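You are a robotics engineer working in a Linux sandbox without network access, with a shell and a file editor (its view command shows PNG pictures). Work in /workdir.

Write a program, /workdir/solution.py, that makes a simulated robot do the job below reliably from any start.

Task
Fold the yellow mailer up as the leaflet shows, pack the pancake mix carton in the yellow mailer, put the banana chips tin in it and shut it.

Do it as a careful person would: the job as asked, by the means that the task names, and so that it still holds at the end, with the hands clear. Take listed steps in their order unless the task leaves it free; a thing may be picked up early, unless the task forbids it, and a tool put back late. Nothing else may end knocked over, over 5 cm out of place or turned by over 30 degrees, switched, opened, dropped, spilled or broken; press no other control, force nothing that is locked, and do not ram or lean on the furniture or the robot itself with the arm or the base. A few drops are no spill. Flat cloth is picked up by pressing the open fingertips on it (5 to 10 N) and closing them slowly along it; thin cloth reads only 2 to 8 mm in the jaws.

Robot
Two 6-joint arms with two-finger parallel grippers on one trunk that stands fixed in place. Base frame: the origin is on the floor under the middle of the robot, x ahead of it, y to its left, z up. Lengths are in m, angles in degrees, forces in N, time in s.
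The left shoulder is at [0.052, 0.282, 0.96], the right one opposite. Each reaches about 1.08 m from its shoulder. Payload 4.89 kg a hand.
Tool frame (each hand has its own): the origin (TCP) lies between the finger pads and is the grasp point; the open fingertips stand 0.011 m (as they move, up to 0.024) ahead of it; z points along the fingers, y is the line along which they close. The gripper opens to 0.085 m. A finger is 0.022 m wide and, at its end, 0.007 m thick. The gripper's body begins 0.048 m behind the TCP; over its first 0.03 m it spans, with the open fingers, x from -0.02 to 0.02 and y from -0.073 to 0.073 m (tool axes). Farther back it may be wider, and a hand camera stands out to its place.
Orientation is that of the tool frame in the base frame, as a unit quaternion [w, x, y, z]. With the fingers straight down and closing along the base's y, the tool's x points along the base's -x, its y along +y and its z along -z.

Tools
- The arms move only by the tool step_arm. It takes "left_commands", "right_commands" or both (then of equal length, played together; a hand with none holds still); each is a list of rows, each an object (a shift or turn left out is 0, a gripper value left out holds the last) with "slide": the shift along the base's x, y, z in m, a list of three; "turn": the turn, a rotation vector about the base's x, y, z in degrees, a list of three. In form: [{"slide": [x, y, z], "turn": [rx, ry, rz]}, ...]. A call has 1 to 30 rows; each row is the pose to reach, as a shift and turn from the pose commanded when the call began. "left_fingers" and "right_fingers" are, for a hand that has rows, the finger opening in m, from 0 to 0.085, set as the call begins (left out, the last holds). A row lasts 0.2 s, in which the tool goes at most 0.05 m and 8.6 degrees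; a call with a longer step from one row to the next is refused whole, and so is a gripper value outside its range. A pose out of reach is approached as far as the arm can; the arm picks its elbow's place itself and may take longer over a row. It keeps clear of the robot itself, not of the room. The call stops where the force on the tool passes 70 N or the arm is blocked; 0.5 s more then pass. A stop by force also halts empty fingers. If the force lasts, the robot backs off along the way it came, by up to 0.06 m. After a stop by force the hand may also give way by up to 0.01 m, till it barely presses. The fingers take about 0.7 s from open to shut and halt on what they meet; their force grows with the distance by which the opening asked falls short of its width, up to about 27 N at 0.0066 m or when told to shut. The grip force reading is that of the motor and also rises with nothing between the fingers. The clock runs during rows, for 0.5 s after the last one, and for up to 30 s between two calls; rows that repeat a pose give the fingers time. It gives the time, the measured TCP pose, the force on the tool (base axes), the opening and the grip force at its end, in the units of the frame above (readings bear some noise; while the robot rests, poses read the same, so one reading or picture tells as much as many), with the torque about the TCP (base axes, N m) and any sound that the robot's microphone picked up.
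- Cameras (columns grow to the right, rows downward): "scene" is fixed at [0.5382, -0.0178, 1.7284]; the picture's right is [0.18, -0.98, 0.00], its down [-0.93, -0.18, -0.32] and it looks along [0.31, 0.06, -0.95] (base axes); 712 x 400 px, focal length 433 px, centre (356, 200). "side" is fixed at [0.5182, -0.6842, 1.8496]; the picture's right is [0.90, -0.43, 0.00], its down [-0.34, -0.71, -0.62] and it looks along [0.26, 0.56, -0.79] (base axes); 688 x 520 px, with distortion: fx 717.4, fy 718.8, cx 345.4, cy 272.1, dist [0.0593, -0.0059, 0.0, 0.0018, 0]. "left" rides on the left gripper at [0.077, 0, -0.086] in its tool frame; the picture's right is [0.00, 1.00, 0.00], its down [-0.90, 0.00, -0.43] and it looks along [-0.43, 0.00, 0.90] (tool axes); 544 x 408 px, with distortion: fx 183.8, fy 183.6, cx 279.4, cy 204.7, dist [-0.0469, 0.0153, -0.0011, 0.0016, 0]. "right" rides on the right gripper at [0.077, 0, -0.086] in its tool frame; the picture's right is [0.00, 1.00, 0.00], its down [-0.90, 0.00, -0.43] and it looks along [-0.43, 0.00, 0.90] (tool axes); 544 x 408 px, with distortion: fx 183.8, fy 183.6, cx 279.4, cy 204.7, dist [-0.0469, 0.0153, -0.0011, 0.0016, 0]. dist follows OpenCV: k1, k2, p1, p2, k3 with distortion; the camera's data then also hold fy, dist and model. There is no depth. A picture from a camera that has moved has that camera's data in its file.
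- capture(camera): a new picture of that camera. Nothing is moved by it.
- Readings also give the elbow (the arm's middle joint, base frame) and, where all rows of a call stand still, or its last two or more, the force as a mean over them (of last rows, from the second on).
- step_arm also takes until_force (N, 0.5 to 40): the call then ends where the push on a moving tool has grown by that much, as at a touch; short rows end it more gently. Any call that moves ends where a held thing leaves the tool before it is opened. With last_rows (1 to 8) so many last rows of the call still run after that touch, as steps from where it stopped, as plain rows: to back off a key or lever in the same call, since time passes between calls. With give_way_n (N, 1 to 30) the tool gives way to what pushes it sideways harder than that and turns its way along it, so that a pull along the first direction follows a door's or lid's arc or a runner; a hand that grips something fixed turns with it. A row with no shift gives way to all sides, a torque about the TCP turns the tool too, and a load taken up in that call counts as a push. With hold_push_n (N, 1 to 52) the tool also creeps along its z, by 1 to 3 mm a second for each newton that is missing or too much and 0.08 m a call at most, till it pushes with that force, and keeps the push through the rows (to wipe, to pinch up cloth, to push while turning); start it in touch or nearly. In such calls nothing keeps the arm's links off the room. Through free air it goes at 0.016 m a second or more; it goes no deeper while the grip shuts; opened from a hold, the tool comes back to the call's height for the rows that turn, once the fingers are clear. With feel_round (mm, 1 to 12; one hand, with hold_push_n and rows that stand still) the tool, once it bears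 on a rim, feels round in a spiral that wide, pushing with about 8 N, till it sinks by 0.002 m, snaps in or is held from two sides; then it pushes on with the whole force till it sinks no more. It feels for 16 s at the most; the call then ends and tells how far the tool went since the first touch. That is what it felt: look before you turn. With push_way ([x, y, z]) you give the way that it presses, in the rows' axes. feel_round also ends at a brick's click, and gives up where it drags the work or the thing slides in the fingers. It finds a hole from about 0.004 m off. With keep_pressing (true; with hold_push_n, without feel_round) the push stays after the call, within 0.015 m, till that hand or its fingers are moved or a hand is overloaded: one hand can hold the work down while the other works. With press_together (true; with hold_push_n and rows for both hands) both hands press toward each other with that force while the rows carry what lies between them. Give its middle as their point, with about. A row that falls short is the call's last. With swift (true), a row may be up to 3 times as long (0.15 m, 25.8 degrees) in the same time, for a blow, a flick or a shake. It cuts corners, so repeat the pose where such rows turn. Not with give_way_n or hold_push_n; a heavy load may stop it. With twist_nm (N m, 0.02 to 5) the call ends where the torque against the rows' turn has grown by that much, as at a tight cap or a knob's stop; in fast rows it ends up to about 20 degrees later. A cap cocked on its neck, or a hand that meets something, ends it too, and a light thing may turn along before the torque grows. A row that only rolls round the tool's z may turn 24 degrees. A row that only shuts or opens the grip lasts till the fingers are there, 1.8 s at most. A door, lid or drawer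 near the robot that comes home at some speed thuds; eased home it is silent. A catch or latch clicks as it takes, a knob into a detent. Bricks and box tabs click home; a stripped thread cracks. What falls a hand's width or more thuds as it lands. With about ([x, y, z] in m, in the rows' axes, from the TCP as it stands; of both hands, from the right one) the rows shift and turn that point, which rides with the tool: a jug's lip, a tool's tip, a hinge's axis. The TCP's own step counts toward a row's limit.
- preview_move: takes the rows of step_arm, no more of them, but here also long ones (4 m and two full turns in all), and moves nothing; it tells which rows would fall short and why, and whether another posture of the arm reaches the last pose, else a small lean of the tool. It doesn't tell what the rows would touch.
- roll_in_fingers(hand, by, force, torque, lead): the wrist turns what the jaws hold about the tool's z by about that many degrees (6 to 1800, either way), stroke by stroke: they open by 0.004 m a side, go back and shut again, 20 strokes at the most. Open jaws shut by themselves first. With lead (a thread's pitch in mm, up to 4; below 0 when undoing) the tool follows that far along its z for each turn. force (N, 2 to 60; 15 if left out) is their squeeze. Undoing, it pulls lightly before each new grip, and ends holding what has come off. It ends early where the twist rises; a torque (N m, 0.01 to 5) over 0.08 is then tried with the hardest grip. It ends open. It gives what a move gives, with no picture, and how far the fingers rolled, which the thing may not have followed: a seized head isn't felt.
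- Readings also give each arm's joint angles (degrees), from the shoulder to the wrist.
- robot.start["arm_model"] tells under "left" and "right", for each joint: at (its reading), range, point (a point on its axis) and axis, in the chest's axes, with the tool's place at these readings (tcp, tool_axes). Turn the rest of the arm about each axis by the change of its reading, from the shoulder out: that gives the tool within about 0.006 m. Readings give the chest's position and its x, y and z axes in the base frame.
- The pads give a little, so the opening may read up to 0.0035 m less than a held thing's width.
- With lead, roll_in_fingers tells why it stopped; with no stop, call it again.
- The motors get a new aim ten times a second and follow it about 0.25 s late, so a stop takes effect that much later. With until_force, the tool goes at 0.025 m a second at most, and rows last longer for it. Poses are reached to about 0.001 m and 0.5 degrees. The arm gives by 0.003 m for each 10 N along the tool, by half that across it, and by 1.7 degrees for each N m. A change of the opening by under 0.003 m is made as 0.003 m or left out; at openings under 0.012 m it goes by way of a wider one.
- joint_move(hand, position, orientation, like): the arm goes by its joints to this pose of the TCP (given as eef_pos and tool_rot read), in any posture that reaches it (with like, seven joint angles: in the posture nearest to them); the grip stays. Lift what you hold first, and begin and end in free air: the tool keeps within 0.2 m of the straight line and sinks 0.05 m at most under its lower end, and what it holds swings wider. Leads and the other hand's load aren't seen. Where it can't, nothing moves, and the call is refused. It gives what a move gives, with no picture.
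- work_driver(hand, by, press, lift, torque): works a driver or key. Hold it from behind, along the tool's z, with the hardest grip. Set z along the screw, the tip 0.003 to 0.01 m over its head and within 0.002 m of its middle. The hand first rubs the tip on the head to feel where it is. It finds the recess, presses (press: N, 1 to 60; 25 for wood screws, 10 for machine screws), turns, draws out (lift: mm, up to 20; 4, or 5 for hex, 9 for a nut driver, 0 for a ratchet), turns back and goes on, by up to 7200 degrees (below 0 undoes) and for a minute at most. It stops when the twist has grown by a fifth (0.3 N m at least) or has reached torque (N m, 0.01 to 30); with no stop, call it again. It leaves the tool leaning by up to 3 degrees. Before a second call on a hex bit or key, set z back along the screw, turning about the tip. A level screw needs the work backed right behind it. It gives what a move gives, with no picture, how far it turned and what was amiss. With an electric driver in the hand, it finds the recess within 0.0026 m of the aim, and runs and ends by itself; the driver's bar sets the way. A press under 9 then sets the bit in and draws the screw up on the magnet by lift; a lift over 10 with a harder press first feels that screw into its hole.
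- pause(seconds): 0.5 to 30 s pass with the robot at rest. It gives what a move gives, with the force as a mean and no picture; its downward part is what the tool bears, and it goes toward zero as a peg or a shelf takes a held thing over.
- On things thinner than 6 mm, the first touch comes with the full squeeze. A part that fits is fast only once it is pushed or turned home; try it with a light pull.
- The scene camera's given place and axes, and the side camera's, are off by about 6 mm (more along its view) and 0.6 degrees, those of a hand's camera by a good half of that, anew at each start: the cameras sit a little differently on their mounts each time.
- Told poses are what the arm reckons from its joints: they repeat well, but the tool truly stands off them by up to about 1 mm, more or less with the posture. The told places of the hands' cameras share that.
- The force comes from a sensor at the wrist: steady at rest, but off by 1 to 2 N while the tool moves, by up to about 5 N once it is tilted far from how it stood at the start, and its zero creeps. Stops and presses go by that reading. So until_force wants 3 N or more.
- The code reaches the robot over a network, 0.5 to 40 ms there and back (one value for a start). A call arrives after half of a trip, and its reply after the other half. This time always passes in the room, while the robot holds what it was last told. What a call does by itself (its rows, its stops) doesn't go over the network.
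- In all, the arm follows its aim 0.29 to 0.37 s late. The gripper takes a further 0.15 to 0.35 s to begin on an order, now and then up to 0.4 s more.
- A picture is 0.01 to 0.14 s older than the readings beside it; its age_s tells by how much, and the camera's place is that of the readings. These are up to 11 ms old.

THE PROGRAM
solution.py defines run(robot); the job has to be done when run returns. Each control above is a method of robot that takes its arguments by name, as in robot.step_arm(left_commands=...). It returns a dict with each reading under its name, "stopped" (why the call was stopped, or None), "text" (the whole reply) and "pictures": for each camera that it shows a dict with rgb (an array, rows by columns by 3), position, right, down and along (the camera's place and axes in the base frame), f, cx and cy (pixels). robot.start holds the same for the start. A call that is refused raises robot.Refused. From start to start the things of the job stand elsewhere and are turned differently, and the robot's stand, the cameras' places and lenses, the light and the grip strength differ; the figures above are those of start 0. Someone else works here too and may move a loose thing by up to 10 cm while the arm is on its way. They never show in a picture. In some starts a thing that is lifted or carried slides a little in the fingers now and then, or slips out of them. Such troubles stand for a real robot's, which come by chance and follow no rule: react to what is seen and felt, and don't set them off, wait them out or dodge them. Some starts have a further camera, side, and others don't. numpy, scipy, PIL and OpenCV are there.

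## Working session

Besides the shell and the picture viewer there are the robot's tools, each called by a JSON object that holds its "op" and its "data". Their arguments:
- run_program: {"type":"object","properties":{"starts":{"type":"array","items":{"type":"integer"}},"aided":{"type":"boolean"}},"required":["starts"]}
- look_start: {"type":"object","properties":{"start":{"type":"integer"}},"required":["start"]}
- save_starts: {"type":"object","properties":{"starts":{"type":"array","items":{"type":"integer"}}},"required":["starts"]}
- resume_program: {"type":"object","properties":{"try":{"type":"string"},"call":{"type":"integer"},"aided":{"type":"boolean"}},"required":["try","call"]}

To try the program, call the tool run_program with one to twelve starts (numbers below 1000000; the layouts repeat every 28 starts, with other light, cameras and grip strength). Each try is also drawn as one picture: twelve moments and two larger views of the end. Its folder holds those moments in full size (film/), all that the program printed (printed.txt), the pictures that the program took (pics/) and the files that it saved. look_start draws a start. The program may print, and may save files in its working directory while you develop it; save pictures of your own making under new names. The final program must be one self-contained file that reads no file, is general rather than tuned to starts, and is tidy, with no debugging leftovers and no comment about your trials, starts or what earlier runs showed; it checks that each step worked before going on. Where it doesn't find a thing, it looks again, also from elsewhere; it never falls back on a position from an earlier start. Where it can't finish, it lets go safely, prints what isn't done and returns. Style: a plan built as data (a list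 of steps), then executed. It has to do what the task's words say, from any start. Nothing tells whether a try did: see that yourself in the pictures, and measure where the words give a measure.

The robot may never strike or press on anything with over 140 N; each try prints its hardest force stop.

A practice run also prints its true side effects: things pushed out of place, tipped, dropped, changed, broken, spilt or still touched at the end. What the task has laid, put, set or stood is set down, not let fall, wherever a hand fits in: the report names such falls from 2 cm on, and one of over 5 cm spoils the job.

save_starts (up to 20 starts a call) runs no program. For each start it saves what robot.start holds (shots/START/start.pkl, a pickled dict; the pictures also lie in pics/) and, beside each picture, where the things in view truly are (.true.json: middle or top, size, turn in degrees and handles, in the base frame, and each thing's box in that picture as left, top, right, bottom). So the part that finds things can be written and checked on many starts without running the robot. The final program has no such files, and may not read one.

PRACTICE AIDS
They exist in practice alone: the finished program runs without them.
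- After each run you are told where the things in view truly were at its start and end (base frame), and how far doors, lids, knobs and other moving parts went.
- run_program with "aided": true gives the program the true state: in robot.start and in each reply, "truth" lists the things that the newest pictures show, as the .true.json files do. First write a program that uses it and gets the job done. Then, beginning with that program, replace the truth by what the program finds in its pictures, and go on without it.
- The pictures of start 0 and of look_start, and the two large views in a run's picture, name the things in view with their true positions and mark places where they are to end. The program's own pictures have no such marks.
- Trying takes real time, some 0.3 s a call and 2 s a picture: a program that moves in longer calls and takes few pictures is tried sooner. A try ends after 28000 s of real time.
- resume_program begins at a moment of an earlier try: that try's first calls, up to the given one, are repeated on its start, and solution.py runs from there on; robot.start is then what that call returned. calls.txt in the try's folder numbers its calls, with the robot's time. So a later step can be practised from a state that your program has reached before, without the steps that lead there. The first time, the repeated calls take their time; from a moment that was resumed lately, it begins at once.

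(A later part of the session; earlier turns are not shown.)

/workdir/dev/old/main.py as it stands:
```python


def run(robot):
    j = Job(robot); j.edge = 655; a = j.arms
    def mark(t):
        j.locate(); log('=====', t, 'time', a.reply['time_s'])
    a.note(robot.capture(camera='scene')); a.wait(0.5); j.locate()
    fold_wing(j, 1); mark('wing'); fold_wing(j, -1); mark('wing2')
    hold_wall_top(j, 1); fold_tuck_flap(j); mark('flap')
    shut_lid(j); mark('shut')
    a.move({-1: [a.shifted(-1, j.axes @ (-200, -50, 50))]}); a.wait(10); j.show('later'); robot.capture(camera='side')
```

```bash
cd /workdir/dev && ls && wc -l core.py sight.py job.py steps.py main.py dev.py && cat build.sh && cat core.py
```

```text
aided_v1.py
build.sh
core.py
dev.py
e1.py
e2.py
e3.py
e4.py
e5.py
e6.py
edge.py
job.py
lib0.py
log.txt
main.py
old
p.sh
rest.py
sight.py
sim.py
steps.py
steps_v1.py
t.py
t0.py
t1.py
t2.py
t3.py
t4.py
t5.py
t6.py
tl.py
v0.py
v1.py
v2.py
v3.py
v4.py
v5.py
v6.py
v7.py
v8.py
viz.py
  174 core.py
  271 sight.py
   90 job.py
  487 steps.py
   51 main.py
   79 dev.py
 1152 total
#!/bin/bash
# build.sh final | build.sh DRIVE [FIRST LAST]
cd /workdir/dev
cat core.py sight.py job.py steps.py main.py > ../solution.py
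if [ "$1" != final ]; then
  echo "DRIVE, FIRST, LAST, RESUME = '$1', ${2:-0}, ${3:-99}, None" >> ../solution.py
  cat dev.py >> ../solution.py
fi
python3 -m py_compile ../solution.py
"""Fold a roll-end mailer from its flat blank, pack a carton and a tin in it and shut it.

Lengths are in mm and angles in degrees. The mailer's frame has its origin on the table under the
middle of the base, x towards its right side wall and y towards its back wall. Sides, and the hands
that work there, are 1 for right and -1 for left. Card springs back by about two fifths of a fold,
so every crease is bent well past its final angle and held there for a while.
"""
import copy
import re
from collections import namedtuple

import cv2
import numpy as np
from scipy.spatial.transform import Rotation

X, Y, Z = np.eye(3)
TABLE = 740.0
CARD = 2.9
HAND = {1: 'right', -1: 'left'}

# grip: the opening that holds it gently; grip_height: of the fingertips over its bottom; floor: what it will lie on
Thing = namedtuple('Thing', 'name colour size grip grip_height floor')
CARTON = Thing('pancake mix carton', 'green', (110, 55, 20), 53, 10, CARD)
TIN = Thing('banana chips tin', 'red', (54, 54, 18), 50, 4, CARD + 20)


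class Trouble(Exception):
    """A step did not work."""


def require(fine, complaint):
    if not fine:
        raise Trouble(complaint)


def sin(deg):
    return np.sin(np.radians(deg))


def cos(deg):
    return np.cos(np.radians(deg))


def unit(v):
    return np.asarray(v, float) / np.linalg.norm(v)


def sweep(start, end, by=10):
    return np.linspace(start, end, int(np.ceil(abs(end - start) / by)) + 1)


def turn(axis, deg):
    return cv2.Rodrigues(unit(axis) * np.radians(float(deg)))[0]


def turn_between(R0, R1):
    return Rotation.from_matrix(R1 @ R0.T).as_rotvec(degrees=True)


SQUARE = turn(Z, -90)
DOWN = np.diag([-1.0, 1, -1])


# ---------------------------------------------------------------- hands

def tool(heading, dip, roll=0):
    """Fingers pointing along a heading (0 to the back, 90 to the right), dip degrees below level.

    With no roll the camera is on the under side; a positive roll brings it round to the fingers' right.
    """
    level = np.array([[0, -1, 0], [0, 0, 1], [-1, 0, 0]], float)
    return turn(Z, -heading) @ turn(X, -dip) @ level @ turn(Z, -roll)


def tip_length(opening):
    """How far the fingertips stand ahead of the tool's origin."""
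    return np.sqrt(57.5 ** 2 - (opening / 2 - 5.7) ** 2) - 33


def tip_extent(R, way, depth=7):
    """How far the last `depth` mm of the shut fingers stand out from the middle of their tips along `way`."""
    x, y, z = R.T @ way
    return max(a * abs(x) + b * abs(y) + c * z for a, b, c in ((9.7, 3.9, 0), (11, 5.4, -2), (11, 6.3, -depth)))


class Arms:
    """Moves the hands; a pose is a place and the tool's axes, a path a list of poses."""

    def __init__(self, robot):
        self.robot = robot
        self.reply = robot.start
        self.aim = {side: self.pose(side) for side in HAND}
        self.clicks = 0

    def read(self, side, name):
        return np.array(self.reply[f'{HAND[side]}_{name}'])

    def pose(self, side):
        return self.read(side, 'eef_pos') * 1000, Rotation.from_quat(np.roll(self.read(side, 'tool_rot'), -1)).as_matrix()

    def force(self, side):
        return self.read(side, 'mean force' if f'{HAND[side]}_mean force' in self.reply else 'wrist_force')

    def opening(self, side):
        return float(self.read(side, 'gripper_width')) * 1000

    def shifted(self, side, by):
        p, R = self.aim[side]
        return p + by, R

    def rows(self, side, path, step, swing):
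        p, R = self.aim[side]
        rows = []
        for q, Q in path:
            w = turn_between(R, Q)
            n = max(1, int(np.ceil(max(np.linalg.norm(q - p) / step, np.linalg.norm(w) / swing) - 1e-6)))
            rows += [(p + (q - p) * i / n, cv2.Rodrigues(np.radians(w) * i / n)[0] @ R) for i in range(1, n + 1)]
            p, R = q, Q
        return rows

    def attempt(self, paths, fingers=(), step=45, swing=8.4, carrying=False, **options):
        """Go along the paths, setting the fingers' openings on the way; tells why if that ends early.

        Card that slides off the fingers halts the robot as a lost load does: unless carrying, both hands then go on.
        """
        fingers = dict(fingers)
        paths = {**{side: [self.aim[side]] * 4 for side in fingers}, **paths}
        while any(paths.values()):
            rows = {side: self.rows(side, path or [self.aim[side]], step, swing) for side, path in paths.items()}
            count, call = min(30, max(map(len, rows.values()))), dict(options)
            for side, own in rows.items():
                own += own[-1:] * (count - len(own))
                p, R = self.aim[side]
                call[f'{HAND[side]}_commands'] = [
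                    {'slide': ((q - p) / 1000).tolist(), 'turn': turn_between(R, Q).tolist()} for q, Q in own[:count]]
            call.update({f'{HAND[side]}_fingers': opening / 1000 for side, opening in fingers.items()})
            self.reply = self.robot.step_arm(**call)
            self.clicks += self.reply['text'].count('click')
            why = self.reply['stopped']
            if why:
                held_at, self.aim = self.aim, {side: self.pose(side) for side in HAND}
                if carrying or 'left the tool' not in why:
                    return why
                row = int(re.search(r'row (\d+)|$', why)[1] or count)
                paths = {side: rows[side][min(row, len(rows[side]) - 1):] if side in rows else [held_at[side]] for side in HAND}
                continue
            self.aim.update({side: own[count - 1] for side, own in rows.items()})
            if any(np.linalg.norm(self.pose(side)[0] - self.aim[side][0]) > 25 for side in rows):
                self.aim.update({side: self.pose(side) for side in rows})
                return 'a hand fell short of its place'
            paths, fingers = {side: own[count:] for side, own in rows.items()}, {}
        return None

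    def move(self, paths, fingers=(), **options):
        why = self.attempt(paths, fingers, **options)
        require(not why, why)

    def set_fingers(self, side, opening):
        self.move({}, {side: opening})

    def wait(self, seconds):
        self.reply = self.robot.pause(seconds=seconds)

    def press(self, free, newtons):
        """Lower the hands, whose readings in free air are given, until each bears down with so many newtons."""
        for _ in range(5):
            missing = {side: newtons - (self.force(side) - zero)[2] for side, zero in free.items()}
            if all(abs(short) < 1 + 0.12 * newtons for short in missing.values()):
                return
            self.move({side: [self.shifted(side, -Z * np.clip(short / 3, -5, 5))] * 2 for side, short in missing.items()}, step=3)
        require(max(missing.values()) < newtons / 2, 'a hand finds nothing to bear on')


# ---------------------------------------------------------------- eyes
```

```bash
cd /workdir/dev && cat sight.py
```

```text
def flat_blank():
    """Panel by panel: the panel it hangs on, a point and the direction of its crease, and its outline."""
    def across(*half):
        return [*half, *[(-u, v) for u, v in half[::-1]]]

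    panels = {'base': (None, (0, 0), X, across((88, -54), (88, 54))),
              'front wall': ('base', (0, -54), -X, across((86, -117), (86, -54))),
              'back wall': ('base', (0, 54), X, across((86, 54), (86, 117))),
              'lid': ('back wall', (0, 117.1), X, across((78, 117), (78, 221.7))),
              'tuck flap': ('lid', (0, 221.7), X, across((73.3, 221.7), (73.3, 259), (70.6, 269), (63.3, 276.6), (53.3, 279.4)))}
    ear = np.array([(85.3, 57.8), (131, 57.8), (135.3, 61.5), (135.3, 100), (110, 114), (85.3, 115.6)])
    wing = [(78, 119), (88, 121.5), (100, 127.5), (110, 135.5), (120, 146.5), (131.5, 165), (131.5, 197.5), (78, 216)]
    for side, hand in HAND.items():
        for name, parent, u, outline in (
                ('front ear', 'front wall', 85, ear * (1, -1)),
                ('back ear', 'back wall', 85, ear),
                ('outer wall', 'base', 88.3, [(88, -55.8), (151.4, -55.8), (151.4, 55.8), (88, 55.8)]),
                ('wall top', f'{hand} outer wall', 151.4, [(151.4, -52), (158.1, -52), (158.1, 52), (151.4, 52)]),
                ('inner wall', f'{hand} wall top', 158.1, [(158.1, -52), (221, -49), (221, 49), (158.1, 52)]),
                ('wing', 'lid', 77, wing)):
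            panels[f'{hand} {name}'] = parent, (side * u, 0), -side * Y, np.array(outline) * (side, 1)
    return panels


def rim_points(panels, spacing=4):
    """Points along the panels' edges, with the edges' directions and the panels' numbers."""
    points, directions, owners = [], [], []
    for number, (_, _, _, outline) in enumerate(panels.values()):
        corners = np.pad(np.array(outline, float), ((0, 0), (0, 1)))
        for a, b in zip(corners, np.roll(corners, -1, 0)):
            count = max(2, int(np.linalg.norm(b - a) / spacing))
            points += [a + (b - a) * (i + 0.5) / count for i in range(count)]
            directions += [unit(b - a)] * count
            owners += [number] * count
    return np.array(points), np.array(directions), np.array(owners)


PANELS = flat_blank()
CREASES = list(PANELS)[1:]
STATE = ['x', 'y', 'yaw', *CREASES]
RIM, RIM_DIRECTION, RIM_OWNER = rim_points(PANELS)
CAMERAS = {'scene': (6, 6, 10, 0.6, 0.6, 0.6), 'side': (6, 6, 10, 0.6, 0.6, 0.6),
           'left': (3, 3, 4, 0.35, 0.35, 0.35), 'right': (3, 3, 4, 0.35, 0.35, 0.35)}
PICTURE_DOUBT = np.array([0.5, 0.5, 0.7, 0.1, 0.1, 0.1, 0.3])


def panel_frames(state):
    """The axes and the origins of all panels for a place, a turn and the creases' angles."""
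    frames = {'base': (turn(Z, state[2]), np.array([state[0], state[1], TABLE + CARD / 2]))}
    for name, angle in zip(CREASES, state[3:]):
        parent, point, axis, _ = PANELS[name]
        (R, origin), bend, point = frames[parent], turn(axis, angle), np.array([*point, 0])
        frames[name] = R @ bend, origin + R @ (point - bend @ point)
    return [np.array(part) for part in zip(*frames.values())]


def placed(frames, points, owners):
    return np.einsum('nij,nj->ni', frames[0][owners], points) + frames[1][owners]


def filled(shape, faces):
    """A mask of all panels, from the pixels of their rim points."""
    mask = np.zeros(shape, np.uint8)
    for number in range(len(PANELS)):
        pixels = faces[:, RIM_OWNER == number].reshape(-1, 2)
        pixels = pixels[~np.isnan(pixels[:, 0])]
        if len(pixels) > 2:
            cv2.fillConvexPoly(mask, cv2.convexHull(np.round(pixels * 8).astype(np.int32)), 1, shift=3)
    return mask.astype(np.float32)


class View:
    """A picture, with the correction found for its camera's mount."""

    def __init__(self, camera, picture, mount):
        self.camera, self.picture, self.mount = camera, picture, mount
        self.axes = np.array([picture['right'], picture['down'], picture['along']]).T
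        self.position = np.array(picture['position']) * 1000
        self.colour = cv2.GaussianBlur(picture['rgb'].astype(np.float32), (0, 0), 0.7)
        red, green, blue = self.colour.transpose(2, 0, 1)
        light = np.maximum(red, green) + 40
        self.yellow = (np.minimum(red, green) - blue) / light
        self.green = (green - red) / light
        self.red = (red - green - np.abs(green - blue)) / light
        self.robot = ((light < 85) | (blue > red + 25)).astype(np.float32)

    def project(self, points, nudge=0):
        """Pixels of the points; those behind the camera or far beside it become NaN."""
        mount, picture = self.mount + nudge, self.picture
        local = (points - self.position) @ self.axes
        local = local - mount[:3] - np.cross(np.radians(mount[3:]), local)
        depth = np.where(local[..., 2] > 0.4 * np.hypot(local[..., 0], local[..., 1]), local[..., 2], np.nan)
        x, y = local[..., 0] / depth, local[..., 1] / depth
        k1, k2, p1, p2, k3 = picture.get('dist', np.zeros(5))
        r = x * x + y * y
        x, y = x * k + 2 * p1 * x * y + p2 * (r + 2 * x * x), y * k + 2 * p2 * x * y + p1 * (r + 2 * y * y)
        return np.stack([picture['f'] * x + picture['cx'], picture.get('fy', picture['f']) * y + picture['cy']], -1) - 0.5

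    @staticmethod
    def sample(image, pixels, outside=np.nan):
        pixels = np.nan_to_num(pixels, nan=-9).astype(np.float32)
        return cv2.remap(image, pixels[..., 0], pixels[..., 1], cv2.INTER_LINEAR, borderValue=(outside,) * 3)

    def map(self, image, xs, ys, height):
        """The image laid on a level plane: rows along x, columns along y."""
        x, y = np.meshgrid(xs, ys, indexing='ij')
        return self.sample(image, self.project(np.stack([x, y, x * 0 + TABLE + height], -1)))

    def faces(self, frames):
        return np.array([self.project(placed(frames, RIM + face * CARD / 2 * Z, RIM_OWNER)) for face in (-1, 1)])

    def outline(self, frames):
        """The rim points on the mailer's outline: their numbers, places on their panels, pixels and outward normals."""
        faces = self.faces(frames)
        tangent = self.project(placed(frames, RIM + RIM_DIRECTION - CARD / 2 * Z, RIM_OWNER)) - faces[0]
        normal = tangent[:, ::-1] * (1, -1) / (np.linalg.norm(tangent, axis=1)[:, None] + 1e-9)
        mask = filled(self.yellow.shape, faces)
        covered = self.sample(mask, faces.mean(0)[:, None] + normal[:, None] * np.array([[-1.], [1.]]) * (
            2.5 + np.abs(np.sum((faces[1] - faces[0]) * normal, 1)) / 2)[:, None, None])
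        normal *= np.sign(covered[:, :1] - covered[:, 1:])
        chosen = np.flatnonzero(np.abs(covered[:, 0] - covered[:, 1]) > 0.8)
        upper = (np.sum((faces[1] - faces[0]) * normal, 1) > 0)[chosen].astype(int)
        return chosen, RIM[chosen] + np.outer(upper - 0.5, CARD * Z), faces[upper, chosen], normal[chosen]

    def edges(self, pixels, normals, reach):
        """For each point, how far along its normal the yellow ends, and how clearly."""
        offsets = np.arange(-np.ceil(reach.max()) - 2, np.ceil(reach.max()) + 2.1, 0.5)
        lines = pixels[:, None] + normals[:, None] * offsets[:, None]
        yellow, robot = self.sample(self.yellow, lines), self.sample(self.robot, lines)
        drop = np.nan_to_num(yellow[:, :-4] - yellow[:, 4:])
        offsets, before, top, after = offsets[4:-4], drop[:, 1:-3], drop[:, 2:-2], drop[:, 3:-1]
        away = np.abs(offsets) / reach[:, None]
        merit = top * (1 - away ** 2 / 2) * ((top >= before) & (top > after) & (away <= 1) & (yellow[:, :-8] > 0.15) & (robot[:, 8:] < 0.5))
        best = np.arange(len(pixels)), merit.argmax(1)
        between = (after - before)[best] / np.maximum(2 * top - before - after, 1e-6)[best] / 4
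        found = merit[best] > 0
        return (offsets[best[1]] + between) * found, np.clip((top[best] - 0.02) / 0.05, 0, 1) * found


class Sight:
    """What is known of the mailer's place and creases, and of the cameras' mounts, kept by a Kalman filter."""

    def __init__(self):
        self.mean = np.zeros(len(STATE) + 6 * len(CAMERAS))
        self.spread = np.diag(np.concatenate([np.full(len(STATE), 0.3), *CAMERAS.values()]) ** 2)
        self.mounts = {camera: len(STATE) + 6 * i + np.arange(6) for i, camera in enumerate(CAMERAS)}
        self.share = self.support = 0

    def __getitem__(self, name):
        return self.mean[STATE.index(name)]

    def expect(self, name, value, doubt):
        i = STATE.index(name)
        self.mean[i] = value
        self.spread[i], self.spread[:, i], self.spread[i, i] = 0, 0, doubt ** 2

    def loosen(self, name, doubt):
        self.spread[STATE.index(name), STATE.index(name)] += doubt ** 2

    def view(self, camera, picture):
        return View(camera, picture, self.mean[self.mounts[camera]])

    def searched(self, views):
        """The guess for a mailer of the known shape that may lie anywhere on the table."""
        xs, ys, half = np.arange(250., 1350, 4), np.arange(-750., 750, 4), 76
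        state = self.mean[:len(STATE)].copy()
        height = placed(panel_frames(state), RIM, RIM_OWNER)[:, 2].max() - TABLE
        slopes = {}
        for view in views:
            if view.position[2] > TABLE + 3 * height + 100:
                slope = np.nan_to_num(np.gradient(np.clip(view.map(view.yellow, xs, ys, CARD), 0.1, 0.6)))
                slopes[view] = (slope / (np.linalg.norm(slope, axis=0) + 0.04)).astype(np.float32)

        def match(yaw):
            rim, score = placed(panel_frames([*state[:2], yaw, *state[3:]]), RIM, RIM_OWNER), 0
            for view, slope in slopes.items():
                rays = rim - view.position
                cells = (view.position + rays * (TABLE + CARD / 2 - view.position[2]) / rays[:, 2:])[:, :2] - state[:2]
                shape = filled((2 * half + 1,) * 2, (cells / 4 + half)[None, :, ::-1])
                wanted = np.gradient(cv2.GaussianBlur(shape, (0, 0), 1.3))
                score = score + sum(cv2.matchTemplate(a, b, cv2.TM_CCORR) for a, b in zip(slope, wanted))
            i, j = np.unravel_index(score.argmax(), score.shape)
            return score.max(), xs[i + half], ys[j + half], yaw

        state[:3] = max(map(match, range(0, 360, 4)))[1:]
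        guess = copy.deepcopy(self)
        for name, value, doubt in zip(STATE, max(map(match, state[2] + np.arange(-12, 13, 2)))[1:], (10, 10, 3)):
            guess.expect(name, value, doubt)
        return guess

    def misfit(self, view, state, own, spread, shrink):
        """The outline's distances from the yellow's edges in one view, their slopes and weights, and which of them meet."""
        frames = panel_frames(state)
        numbers, points, pixels, normals = view.outline(frames)
        if len(numbers) < 12 or view.position[2] < TABLE + 10:
            return None
        world = placed(frames, points, RIM_OWNER[numbers])
        moved = [view.project(placed(panel_frames(state + step), points, RIM_OWNER[numbers])) for step in 0.1 * np.eye(len(state))]
        moved += [view.project(world, step) for step in 0.1 * np.eye(6)]
        slopes = np.nan_to_num(np.sum((np.array(moved) - pixels) * normals, -1).T / 0.1)
        reach = 2 + shrink * np.clip(2.5 * np.sqrt(np.sum(slopes @ spread * slopes, 1)), 1, 30)
        distance, clear = view.edges(pixels, normals, reach)
        distance = distance - 0.3 - own[6]
        scale = view.picture['f'] / np.linalg.norm(world - view.position, axis=1)
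        weight = clear / (1 + (distance / (0.3 * reach + 0.3 * scale)) ** 2) ** 2 / (1.2 ** 2 + (1.5 * scale) ** 2)
        hidden = view.sample(view.robot, pixels[:, None] + normals[:, None] * np.array([[-2.], [2.]]), 1).max(1) > 0.5
        return distance, slopes, weight, (clear * (np.abs(distance) < 1.2 + scale))[~hidden]

    def fitted(self, views, angles=()):
        """What is known once the outline is fitted to the views, beginning from these angles of some creases."""
        fit = copy.deepcopy(self)
        for crease, angle in dict(angles).items():
            fit.expect(crease, angle, 8)
        size, count = len(fit.mean), len(STATE)
        prior = np.concatenate([fit.mean, np.zeros(7 * len(views))])
        firmness = np.diag(np.concatenate([np.zeros(size), np.tile(PICTURE_DOUBT ** -2, len(views))]))
        firmness[:size, :size] = np.linalg.inv(fit.spread)
        guess = prior.copy()
        for shrink in (1, 1, 0.7, 0.7, 0.45, 0.45, 0.25, 0.25, 0.1, 0, 0):
            normal, pull, met = firmness.copy(), firmness @ (prior - guess), [np.zeros(1)]
            for i, view in enumerate(views):
                own = size + 7 * i + np.arange(7)
                shared = np.concatenate([np.arange(count), fit.mounts[view.camera]])
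                view.mount = guess[shared[count:]] + guess[own[:6]]
                found = fit.misfit(view, guess[:count], guess[own], fit.spread[np.ix_(shared, shared)], shrink)
                if found:
                    distance, slopes, weight, hits = found
                    slopes = np.hstack([slopes, slopes[:, count:], np.ones((len(slopes), 1))])
                    used = np.concatenate([shared, own])
                    normal[np.ix_(used, used)] += slopes.T * weight @ slopes
                    pull[used] += slopes.T @ (weight * distance)
                    met.append(hits)
            guess += np.linalg.solve(normal, pull)
        fit.mean, fit.spread = guess[:size], np.linalg.inv(normal)[:size, :size]
        met = np.concatenate(met)
        fit.share, fit.support = met.mean(), np.sum(met - 0.4)
        return fit


def find_table_edge(views):
    """The x of the table's front edge: where the floor gives way to the wood."""
    xs, ys = np.arange(450., 800), np.arange(-340., 480, 8)
    total = np.zeros(len(xs) - 6)
    for view in views:
        colour = view.map(view.colour, xs, ys, 0)
        warmth = (colour[..., 0] - colour[..., 2]) / (colour[..., 0] + 40)
        rise = np.clip(warmth[6:] - warmth[:-6], -0.08, 0.08) + 0.2 * np.minimum(np.abs(np.log(
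            (colour[6:, :, 0] + 20) / (colour[:-6, :, 0] + 20))), 0.4)
        total += np.nan_to_num(rise).sum(1)
    return xs[3 + cv2.GaussianBlur(total[None], (0, 0), 2).argmax()]


def find_thing(views, colour, size, floor=0):
    """The middle and the long side's direction of a green or red thing of that size, from the nearest view that shows it whole."""
    xs, ys = np.arange(450., 1150, 1.5), np.arange(-650., 750, 1.5)
    sightings = []
    for view in views:
        mask = (view.map(getattr(view, colour), xs, ys, floor + size[2] / 2) > {'green': 0.1, 'red': 0.22}[colour]).astype(np.uint8)
        mask = cv2.morphologyEx(mask, cv2.MORPH_CLOSE, np.ones((9, 9), np.uint8))
        for contour in cv2.findContours(mask, cv2.RETR_EXTERNAL, cv2.CHAIN_APPROX_SIMPLE)[0]:
            corners = cv2.boxPoints(cv2.minAreaRect(contour))[:, ::-1] * 1.5 + (xs[0], ys[0])
            long, short = sorted((corners[1] - corners[0], corners[2] - corners[1]), key=np.linalg.norm, reverse=True)
            middle = np.array([*corners.mean(0), TABLE + floor])
            ray = middle - view.position
            slant = size[2] * np.hypot(*ray[:2]) / abs(ray[2])
            excess = np.linalg.norm([long, short], axis=1) - size[:2]
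            if np.all((-8 < excess) & (excess < 8 + slant)):
                sightings.append((np.linalg.norm(ray) / view.picture['f'] + slant / 6, middle, np.degrees(np.arctan2(long[1], long[0]))))
    return min(sightings, key=lambda sighting: sighting[0])[1:] if sightings else None
```

```bash
cd /workdir/dev && cat job.py main.py dev.py
```

```text
class Job:
    """The hands, the cameras and what they have found."""

    def __init__(self, robot):
        self.robot, self.arms, self.sight = robot, Arms(robot), Sight()
        self.cameras = [camera for camera in CAMERAS if camera != 'side' or camera in robot.start['pictures']]
        self.views, self.edge, self.lane = [], None, None

    @property
    def origin(self):
        return np.array([self.sight['x'], self.sight['y'], TABLE])

    @property
    def axes(self):
        return turn(Z, self.sight['yaw'])

    def local(self, point):
        return self.axes.T @ (point - self.origin)

    def at(self, place, R, opening=0):
        """The pose with the middle of the fingertips at a place of the mailer's frame."""
        return self.origin + self.axes @ (np.asarray(place, float) - R[:, 2] * tip_length(opening)), self.axes @ R

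    def against(self, place, way, R, depth=7, opening=0):
        """The pose at which the fingers, pushing along `way`, meet a face at that place."""
        return self.at(place - way * tip_extent(R, way, depth), R, opening)

    def look(self):
        self.views = [self.sight.view(camera, self.robot.capture(camera=camera)['pictures'][camera]) for camera in self.cameras]
        return self.views

    def expect(self, angles, doubt):
        for crease, angle in angles.items():
            self.sight.expect(crease, angle, doubt)

    def expect_place(self, origin, spin, doubt):
        for name, value, share in zip(STATE, (*origin[:2], self.sight['yaw'] + spin), (1, 1, 0.4)):
            self.sight.expect(name, value, doubt * share)

    def sees_mailer(self, drift=2, guesses=({},)):
        """Look and fit the mailer's outline, near its last place or else anywhere, from the best of some guesses of angles."""
        for name, share in zip(STATE, (1, 1, 0.5)):
            self.sight.loosen(name, drift * share)
        views = self.look()
        fits = [self.sight.fitted(views, angles) for angles in guesses]
        if max(fit.share for fit in fits) < 0.55:
            fits.append(self.sight.searched(views).fitted(views, guesses[0]))
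        best = max(fits, key=lambda fit: fit.support + 25 * (fit is fits[0]))
        if best.share > 0.35:
            self.sight = best
        return best.share > 0.35

    def locate(self, drift=2, guesses=({},)):
        require(self.sees_mailer(drift, guesses) or self.sees_mailer(drift, guesses), 'the mailer cannot be made out')

    def measure(self, crease, expected, least=0, drift=2):
        """The angle of a crease that should have come to the expected one."""
        self.sight.expect(crease, expected, 8)
        self.locate(drift, [{crease: angle} for angle in sweep(expected, least, 26)])
        return self.sight[crease]

    def come_near(self, ways, fingers=()):
        """Take hands along `ways()` to the mailer and look, going after it if it is no longer where it was."""
        for _ in range(4):
            aimed_at, paths = self.origin, ways()
            self.arms.move(paths, fingers)
            self.locate()
            if np.linalg.norm(self.origin - aimed_at) < 12:
                return
            self.arms.move({side: [self.arms.shifted(side, 60 * Z)] for side in paths})
        raise Trouble('the mailer does not stay in place')

    def find(self, thing, floor=0):
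        return find_thing(self.views, thing.colour, np.array(thing.size), floor)

    def look_around(self, sees, name):
        """Look until `sees()` gives something, taking the hands and their cameras elsewhere as need be."""
        for place in (None, (760, 260), (560, 420), (850, 400)):
            if place:
                self.arms.move({side: [self.arms.shifted(side, Z * max(0, TABLE + 280 - self.arms.aim[side][0][2])),
                                       (np.array([place[0], (self.lane or 0) - side * place[1], TABLE + 320]), DOWN)] for side in HAND})
            found = sees()
            if found:
                return found
        raise Trouble(f'the {name} is not to be found')

    def seek(self, thing):
        return self.look_around(lambda: self.look() and self.find(thing), thing.name)


# ---------------------------------------------------------------- the plan

PLAN = [
    ('find the blank and the things', survey),
    ('square the blank up', square_up),
    ('fold up the back wall', fold_back_wall),
    ('fold up the front wall', fold_front_wall),
    ('turn in the right front ear', fold_ear, 1, -1),
    ('turn in the right back ear', fold_ear, 1, 1),
    ('bring the right flap over the edge', bring_over_edge, 1, (1, -1)),
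    ('raise the right wall', raise_side_wall, 1),
    ('roll the right wall over its ears', roll_side_wall, 1),
    ('take hold of the right wall', change_hands),
    ('turn in the left front ear', fold_ear, -1, -1),
    ('turn in the left back ear', fold_ear, -1, 1),
    ('bring the left flap over the edge', bring_over_edge, -1, (1,)),
    ('raise the left wall', raise_side_wall, -1),
    ('roll the left wall over its ears', roll_side_wall, -1),
    ('slide the tray in from the edge', slide_back),
    ('pack the pancake mix carton', pack, CARTON),
    ('pack the banana chips tin', pack, TIN),
    ("turn in the lid's right wing", fold_wing, 1),
    ("turn in the lid's left wing", fold_wing, -1),
    ('hold the mailer down', hold_corner),
    ('crease the tuck flap', fold_tuck_flap),
    ('shut the lid', shut_lid),
    ('take the hands away', stand_back),
]


def let_go(job):
    """Open the fingers a little and draw the hands back the way they point."""
    arms = job.arms
    for side in HAND:
        arms.aim[side] = arms.pose(side)
        arms.attempt({}, {side: min(85, arms.opening(side) + 15)})
        arms.attempt({side: [arms.shifted(side, -80 * arms.aim[side][1][:, 2])]}, step=15, until_force=15)


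def run(robot):
    job = Job(robot)
    for number, (_, action, *arguments) in enumerate(PLAN):
        try:
            action(job, *arguments)
        except (Trouble, robot.Refused) as trouble:
            let_go(job)
            print(f'Stopped, as {trouble}. Not done: ' + '; '.join(step[0] for step in PLAN[number:]) + '.')
            return
    print('The mailer is folded, packed and shut.')


# ======== development wrapper (not part of the final program)
import inspect, pickle, os, time
np.set_printoptions(precision=1, suppress=True, linewidth=200)
_LOG = open('log.txt', 'w')
def log(*a): print(*a, file=_LOG, flush=True)
_JOB = [None]
_T, _OLD, _N, _REPLIES, _EV = {}, {}, [0], [], []
def _short(n): return ''.join(w[0] for w in n.split()) if ' ' in n else n
def _note(o):
    t = o.get('truth'); got = {}
    if t:
        for x in (t['things'] if isinstance(t, dict) else t): got[x['name'].replace('yellow mailer ', '').replace('lid wing', 'wing')] = x
    _T.update(got); return got
def _where():
    st = [f for f in inspect.stack(0)[2:] if f.function in {s[1].__name__ for s in PLAN}]
    return '%s:%d' % (st[-1].function, st[-1].lineno - globals()[st[-1].function].__code__.co_firstlineno) if st else '?'
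def _I(v): return ','.join('%d' % round(x) for x in v)
class _Robot:
    def __init__(s, r): s.r = r; s.start = r.start; s.Refused = r.Refused; s.job = None; _note(r.start)
    def tell(s, o, tag=''):
        _note(o); _REPLIES.append((_where(), {k: v for k, v in o.items() if k != 'pictures'})); j = s.job
        now = {n: round(v['now']) for n, v in _T.items() if 'now' in v}; ch = ' '.join('%s=%d' % (_short(n), v) for n, v in now.items() if abs(v - _OLD.get(n, 0)) > 1)
        _OLD.update({n: v for n, v in now.items() if abs(v - _OLD.get(n, 0)) > 1}); m = _T.get('yellow mailer')
        e = _I((j.axes.T @ (np.array(m['centre']) * 1000 - j.origin))[:2]) + ' %.0f' % ((m['yaw'] - j.sight['yaw'] + 180) % 360 - 180) + (' tilt%d' % m['tilt'] if m['tilt'] else '') if m else ''
        heard = [l for l in o['text'].split('\n') if 'heard' in l]
        log(' ', _where() + tag, '|', ch, '|', e, 'L' + _I(j.axes.T @ o['left_wrist_force']), 'R' + _I(j.axes.T @ o['right_wrist_force']),
            'w%.1f,%.1f' % (o['left_gripper_width'] * 1000, o['right_gripper_width'] * 1000), *heard, 'STOPPED ' + o['stopped'] if o['stopped'] else '')
        return o
    def step_arm(s, **k): return s.tell(s.r.step_arm(**k))
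    def pause(s, **k): return s.tell(s.r.pause(**k), 'w')
    def capture(s, **k):
        o = s.r.capture(**k); s.fresh.update(_note(o)); return o
    def __getattr__(s, n): return getattr(s.r, n)
def _true_state():
    m = _T['yellow mailer']
    return np.array([m['centre'][0] * 1000, m['centre'][1] * 1000, m['yaw'], *[_T[n]['now'] if n in _T else 0 for n in CREASES]])
_look, _locate, _run = Job.look, Job.sees_mailer, run
def look(job):
    job.robot.fresh = {}; views = _look(job); _N[0] += 1
    pics = {v.camera: {**v.picture, 'rgb': cv2.imencode('.png', v.picture['rgb'])[1]} for v in views}
    pickle.dump(dict(tag=_where(), pics=pics, truth=dict(_T), fresh=list(job.robot.fresh), mean=job.sight.mean, spread=job.sight.spread, events=list(_EV), edge=job.edge,
                     aim=job.arms.aim, reply={k: v for k, v in job.arms.reply.items() if k != 'pictures'}), open('look%03d.pkl' % _N[0], 'wb')); _EV.clear()
    return views
def locate(job, *a, **k):
    t0 = time.process_time(); out = _locate(job, *a, **k); s = job.sight
    if _T:
        t = _true_state(); e = s.mean[:len(STATE)] - t; e[2] = (e[2] + 180) % 360 - 180; e[:2] = (job.axes.T @ [*e[:2], 0])[:2]
        log('LOOK', _N[0], _where(), 'err', e[:3], ' '.join('%s%+d' % (_short(n), round(x)) for n, x in zip(CREASES, e[3:]) if abs(x) > 5 and n in job.robot.fresh), 'fit', '%.2f' % s.share, '%.1fs' % (time.process_time() - t0))
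        if DRIVE == 'truth':
            s.mean[:len(STATE)] = t
    else:
        log('LOOK', _N[0], _where(), s.mean[:3], ' '.join('%s=%d' % (_short(n), round(x)) for n, x in zip(CREASES, s.mean[3:]) if abs(x - _OLD.get(n, 0)) > 1.5), 'fit', '%.2f' % s.share); _OLD.update(zip(CREASES, s.mean[3:]))
    return out
Job.look, Job.sees_mailer = look, locate
_find = Job.find
def find(job, thing, floor=0):
    f = _find(job, thing, floor); t = _T.get(thing.name)
    log('  FIND', thing.colour, floor, f and (f[0], round(f[1])), *(('true', np.array(t['centre']) * 1000, t['yaw'], t.get('tilt')) if t else ())); return f
Job.find = find
for _n in ('expect', 'loosen'):
    def _w(s, *a, _f=getattr(Sight, _n), _n=_n): (_EV.append((_n, *a)) if s is _JOB[0].sight else 0); return _f(s, *a)
    setattr(Sight, _n, _w)
_init = Job.__init__
def _ji(job, robot):
    _init(job, robot); robot.job = job; _JOB[0] = job
    if RESUME:
        d = pickle.load(open(RESUME[0], 'rb')); job.sight, job.edge, job.lane = Sight(), d['edge'], d['lane']; job.sight.mean, job.sight.spread = d['mean'], d['spread']; job.arms.aim = d['aim']; job.cameras = d['cameras']
Job.__init__ = _ji
def _staged(i, f):
    def g(job, *a):
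        pickle.dump(dict(edge=job.edge, lane=job.lane, mean=job.sight.mean, spread=job.sight.spread, aim=job.arms.aim, cameras=job.cameras), open('stage%02d.pkl' % i, 'wb'))
        log('=====', i, f.__name__, str(a)[:20], 'time', job.arms.reply['time_s'], 'edge', job.edge, 'lane', job.lane); return f(job, *a)
    g.__name__ = f.__name__; return g
PLAN = [(s[0], _staged(i, s[1]), *s[2:]) for i, s in enumerate(PLAN)][FIRST:LAST]
def run(robot):
    try: _run(_Robot(robot))
    finally: pickle.dump(_REPLIES, open('replies.pkl', 'wb'))
```

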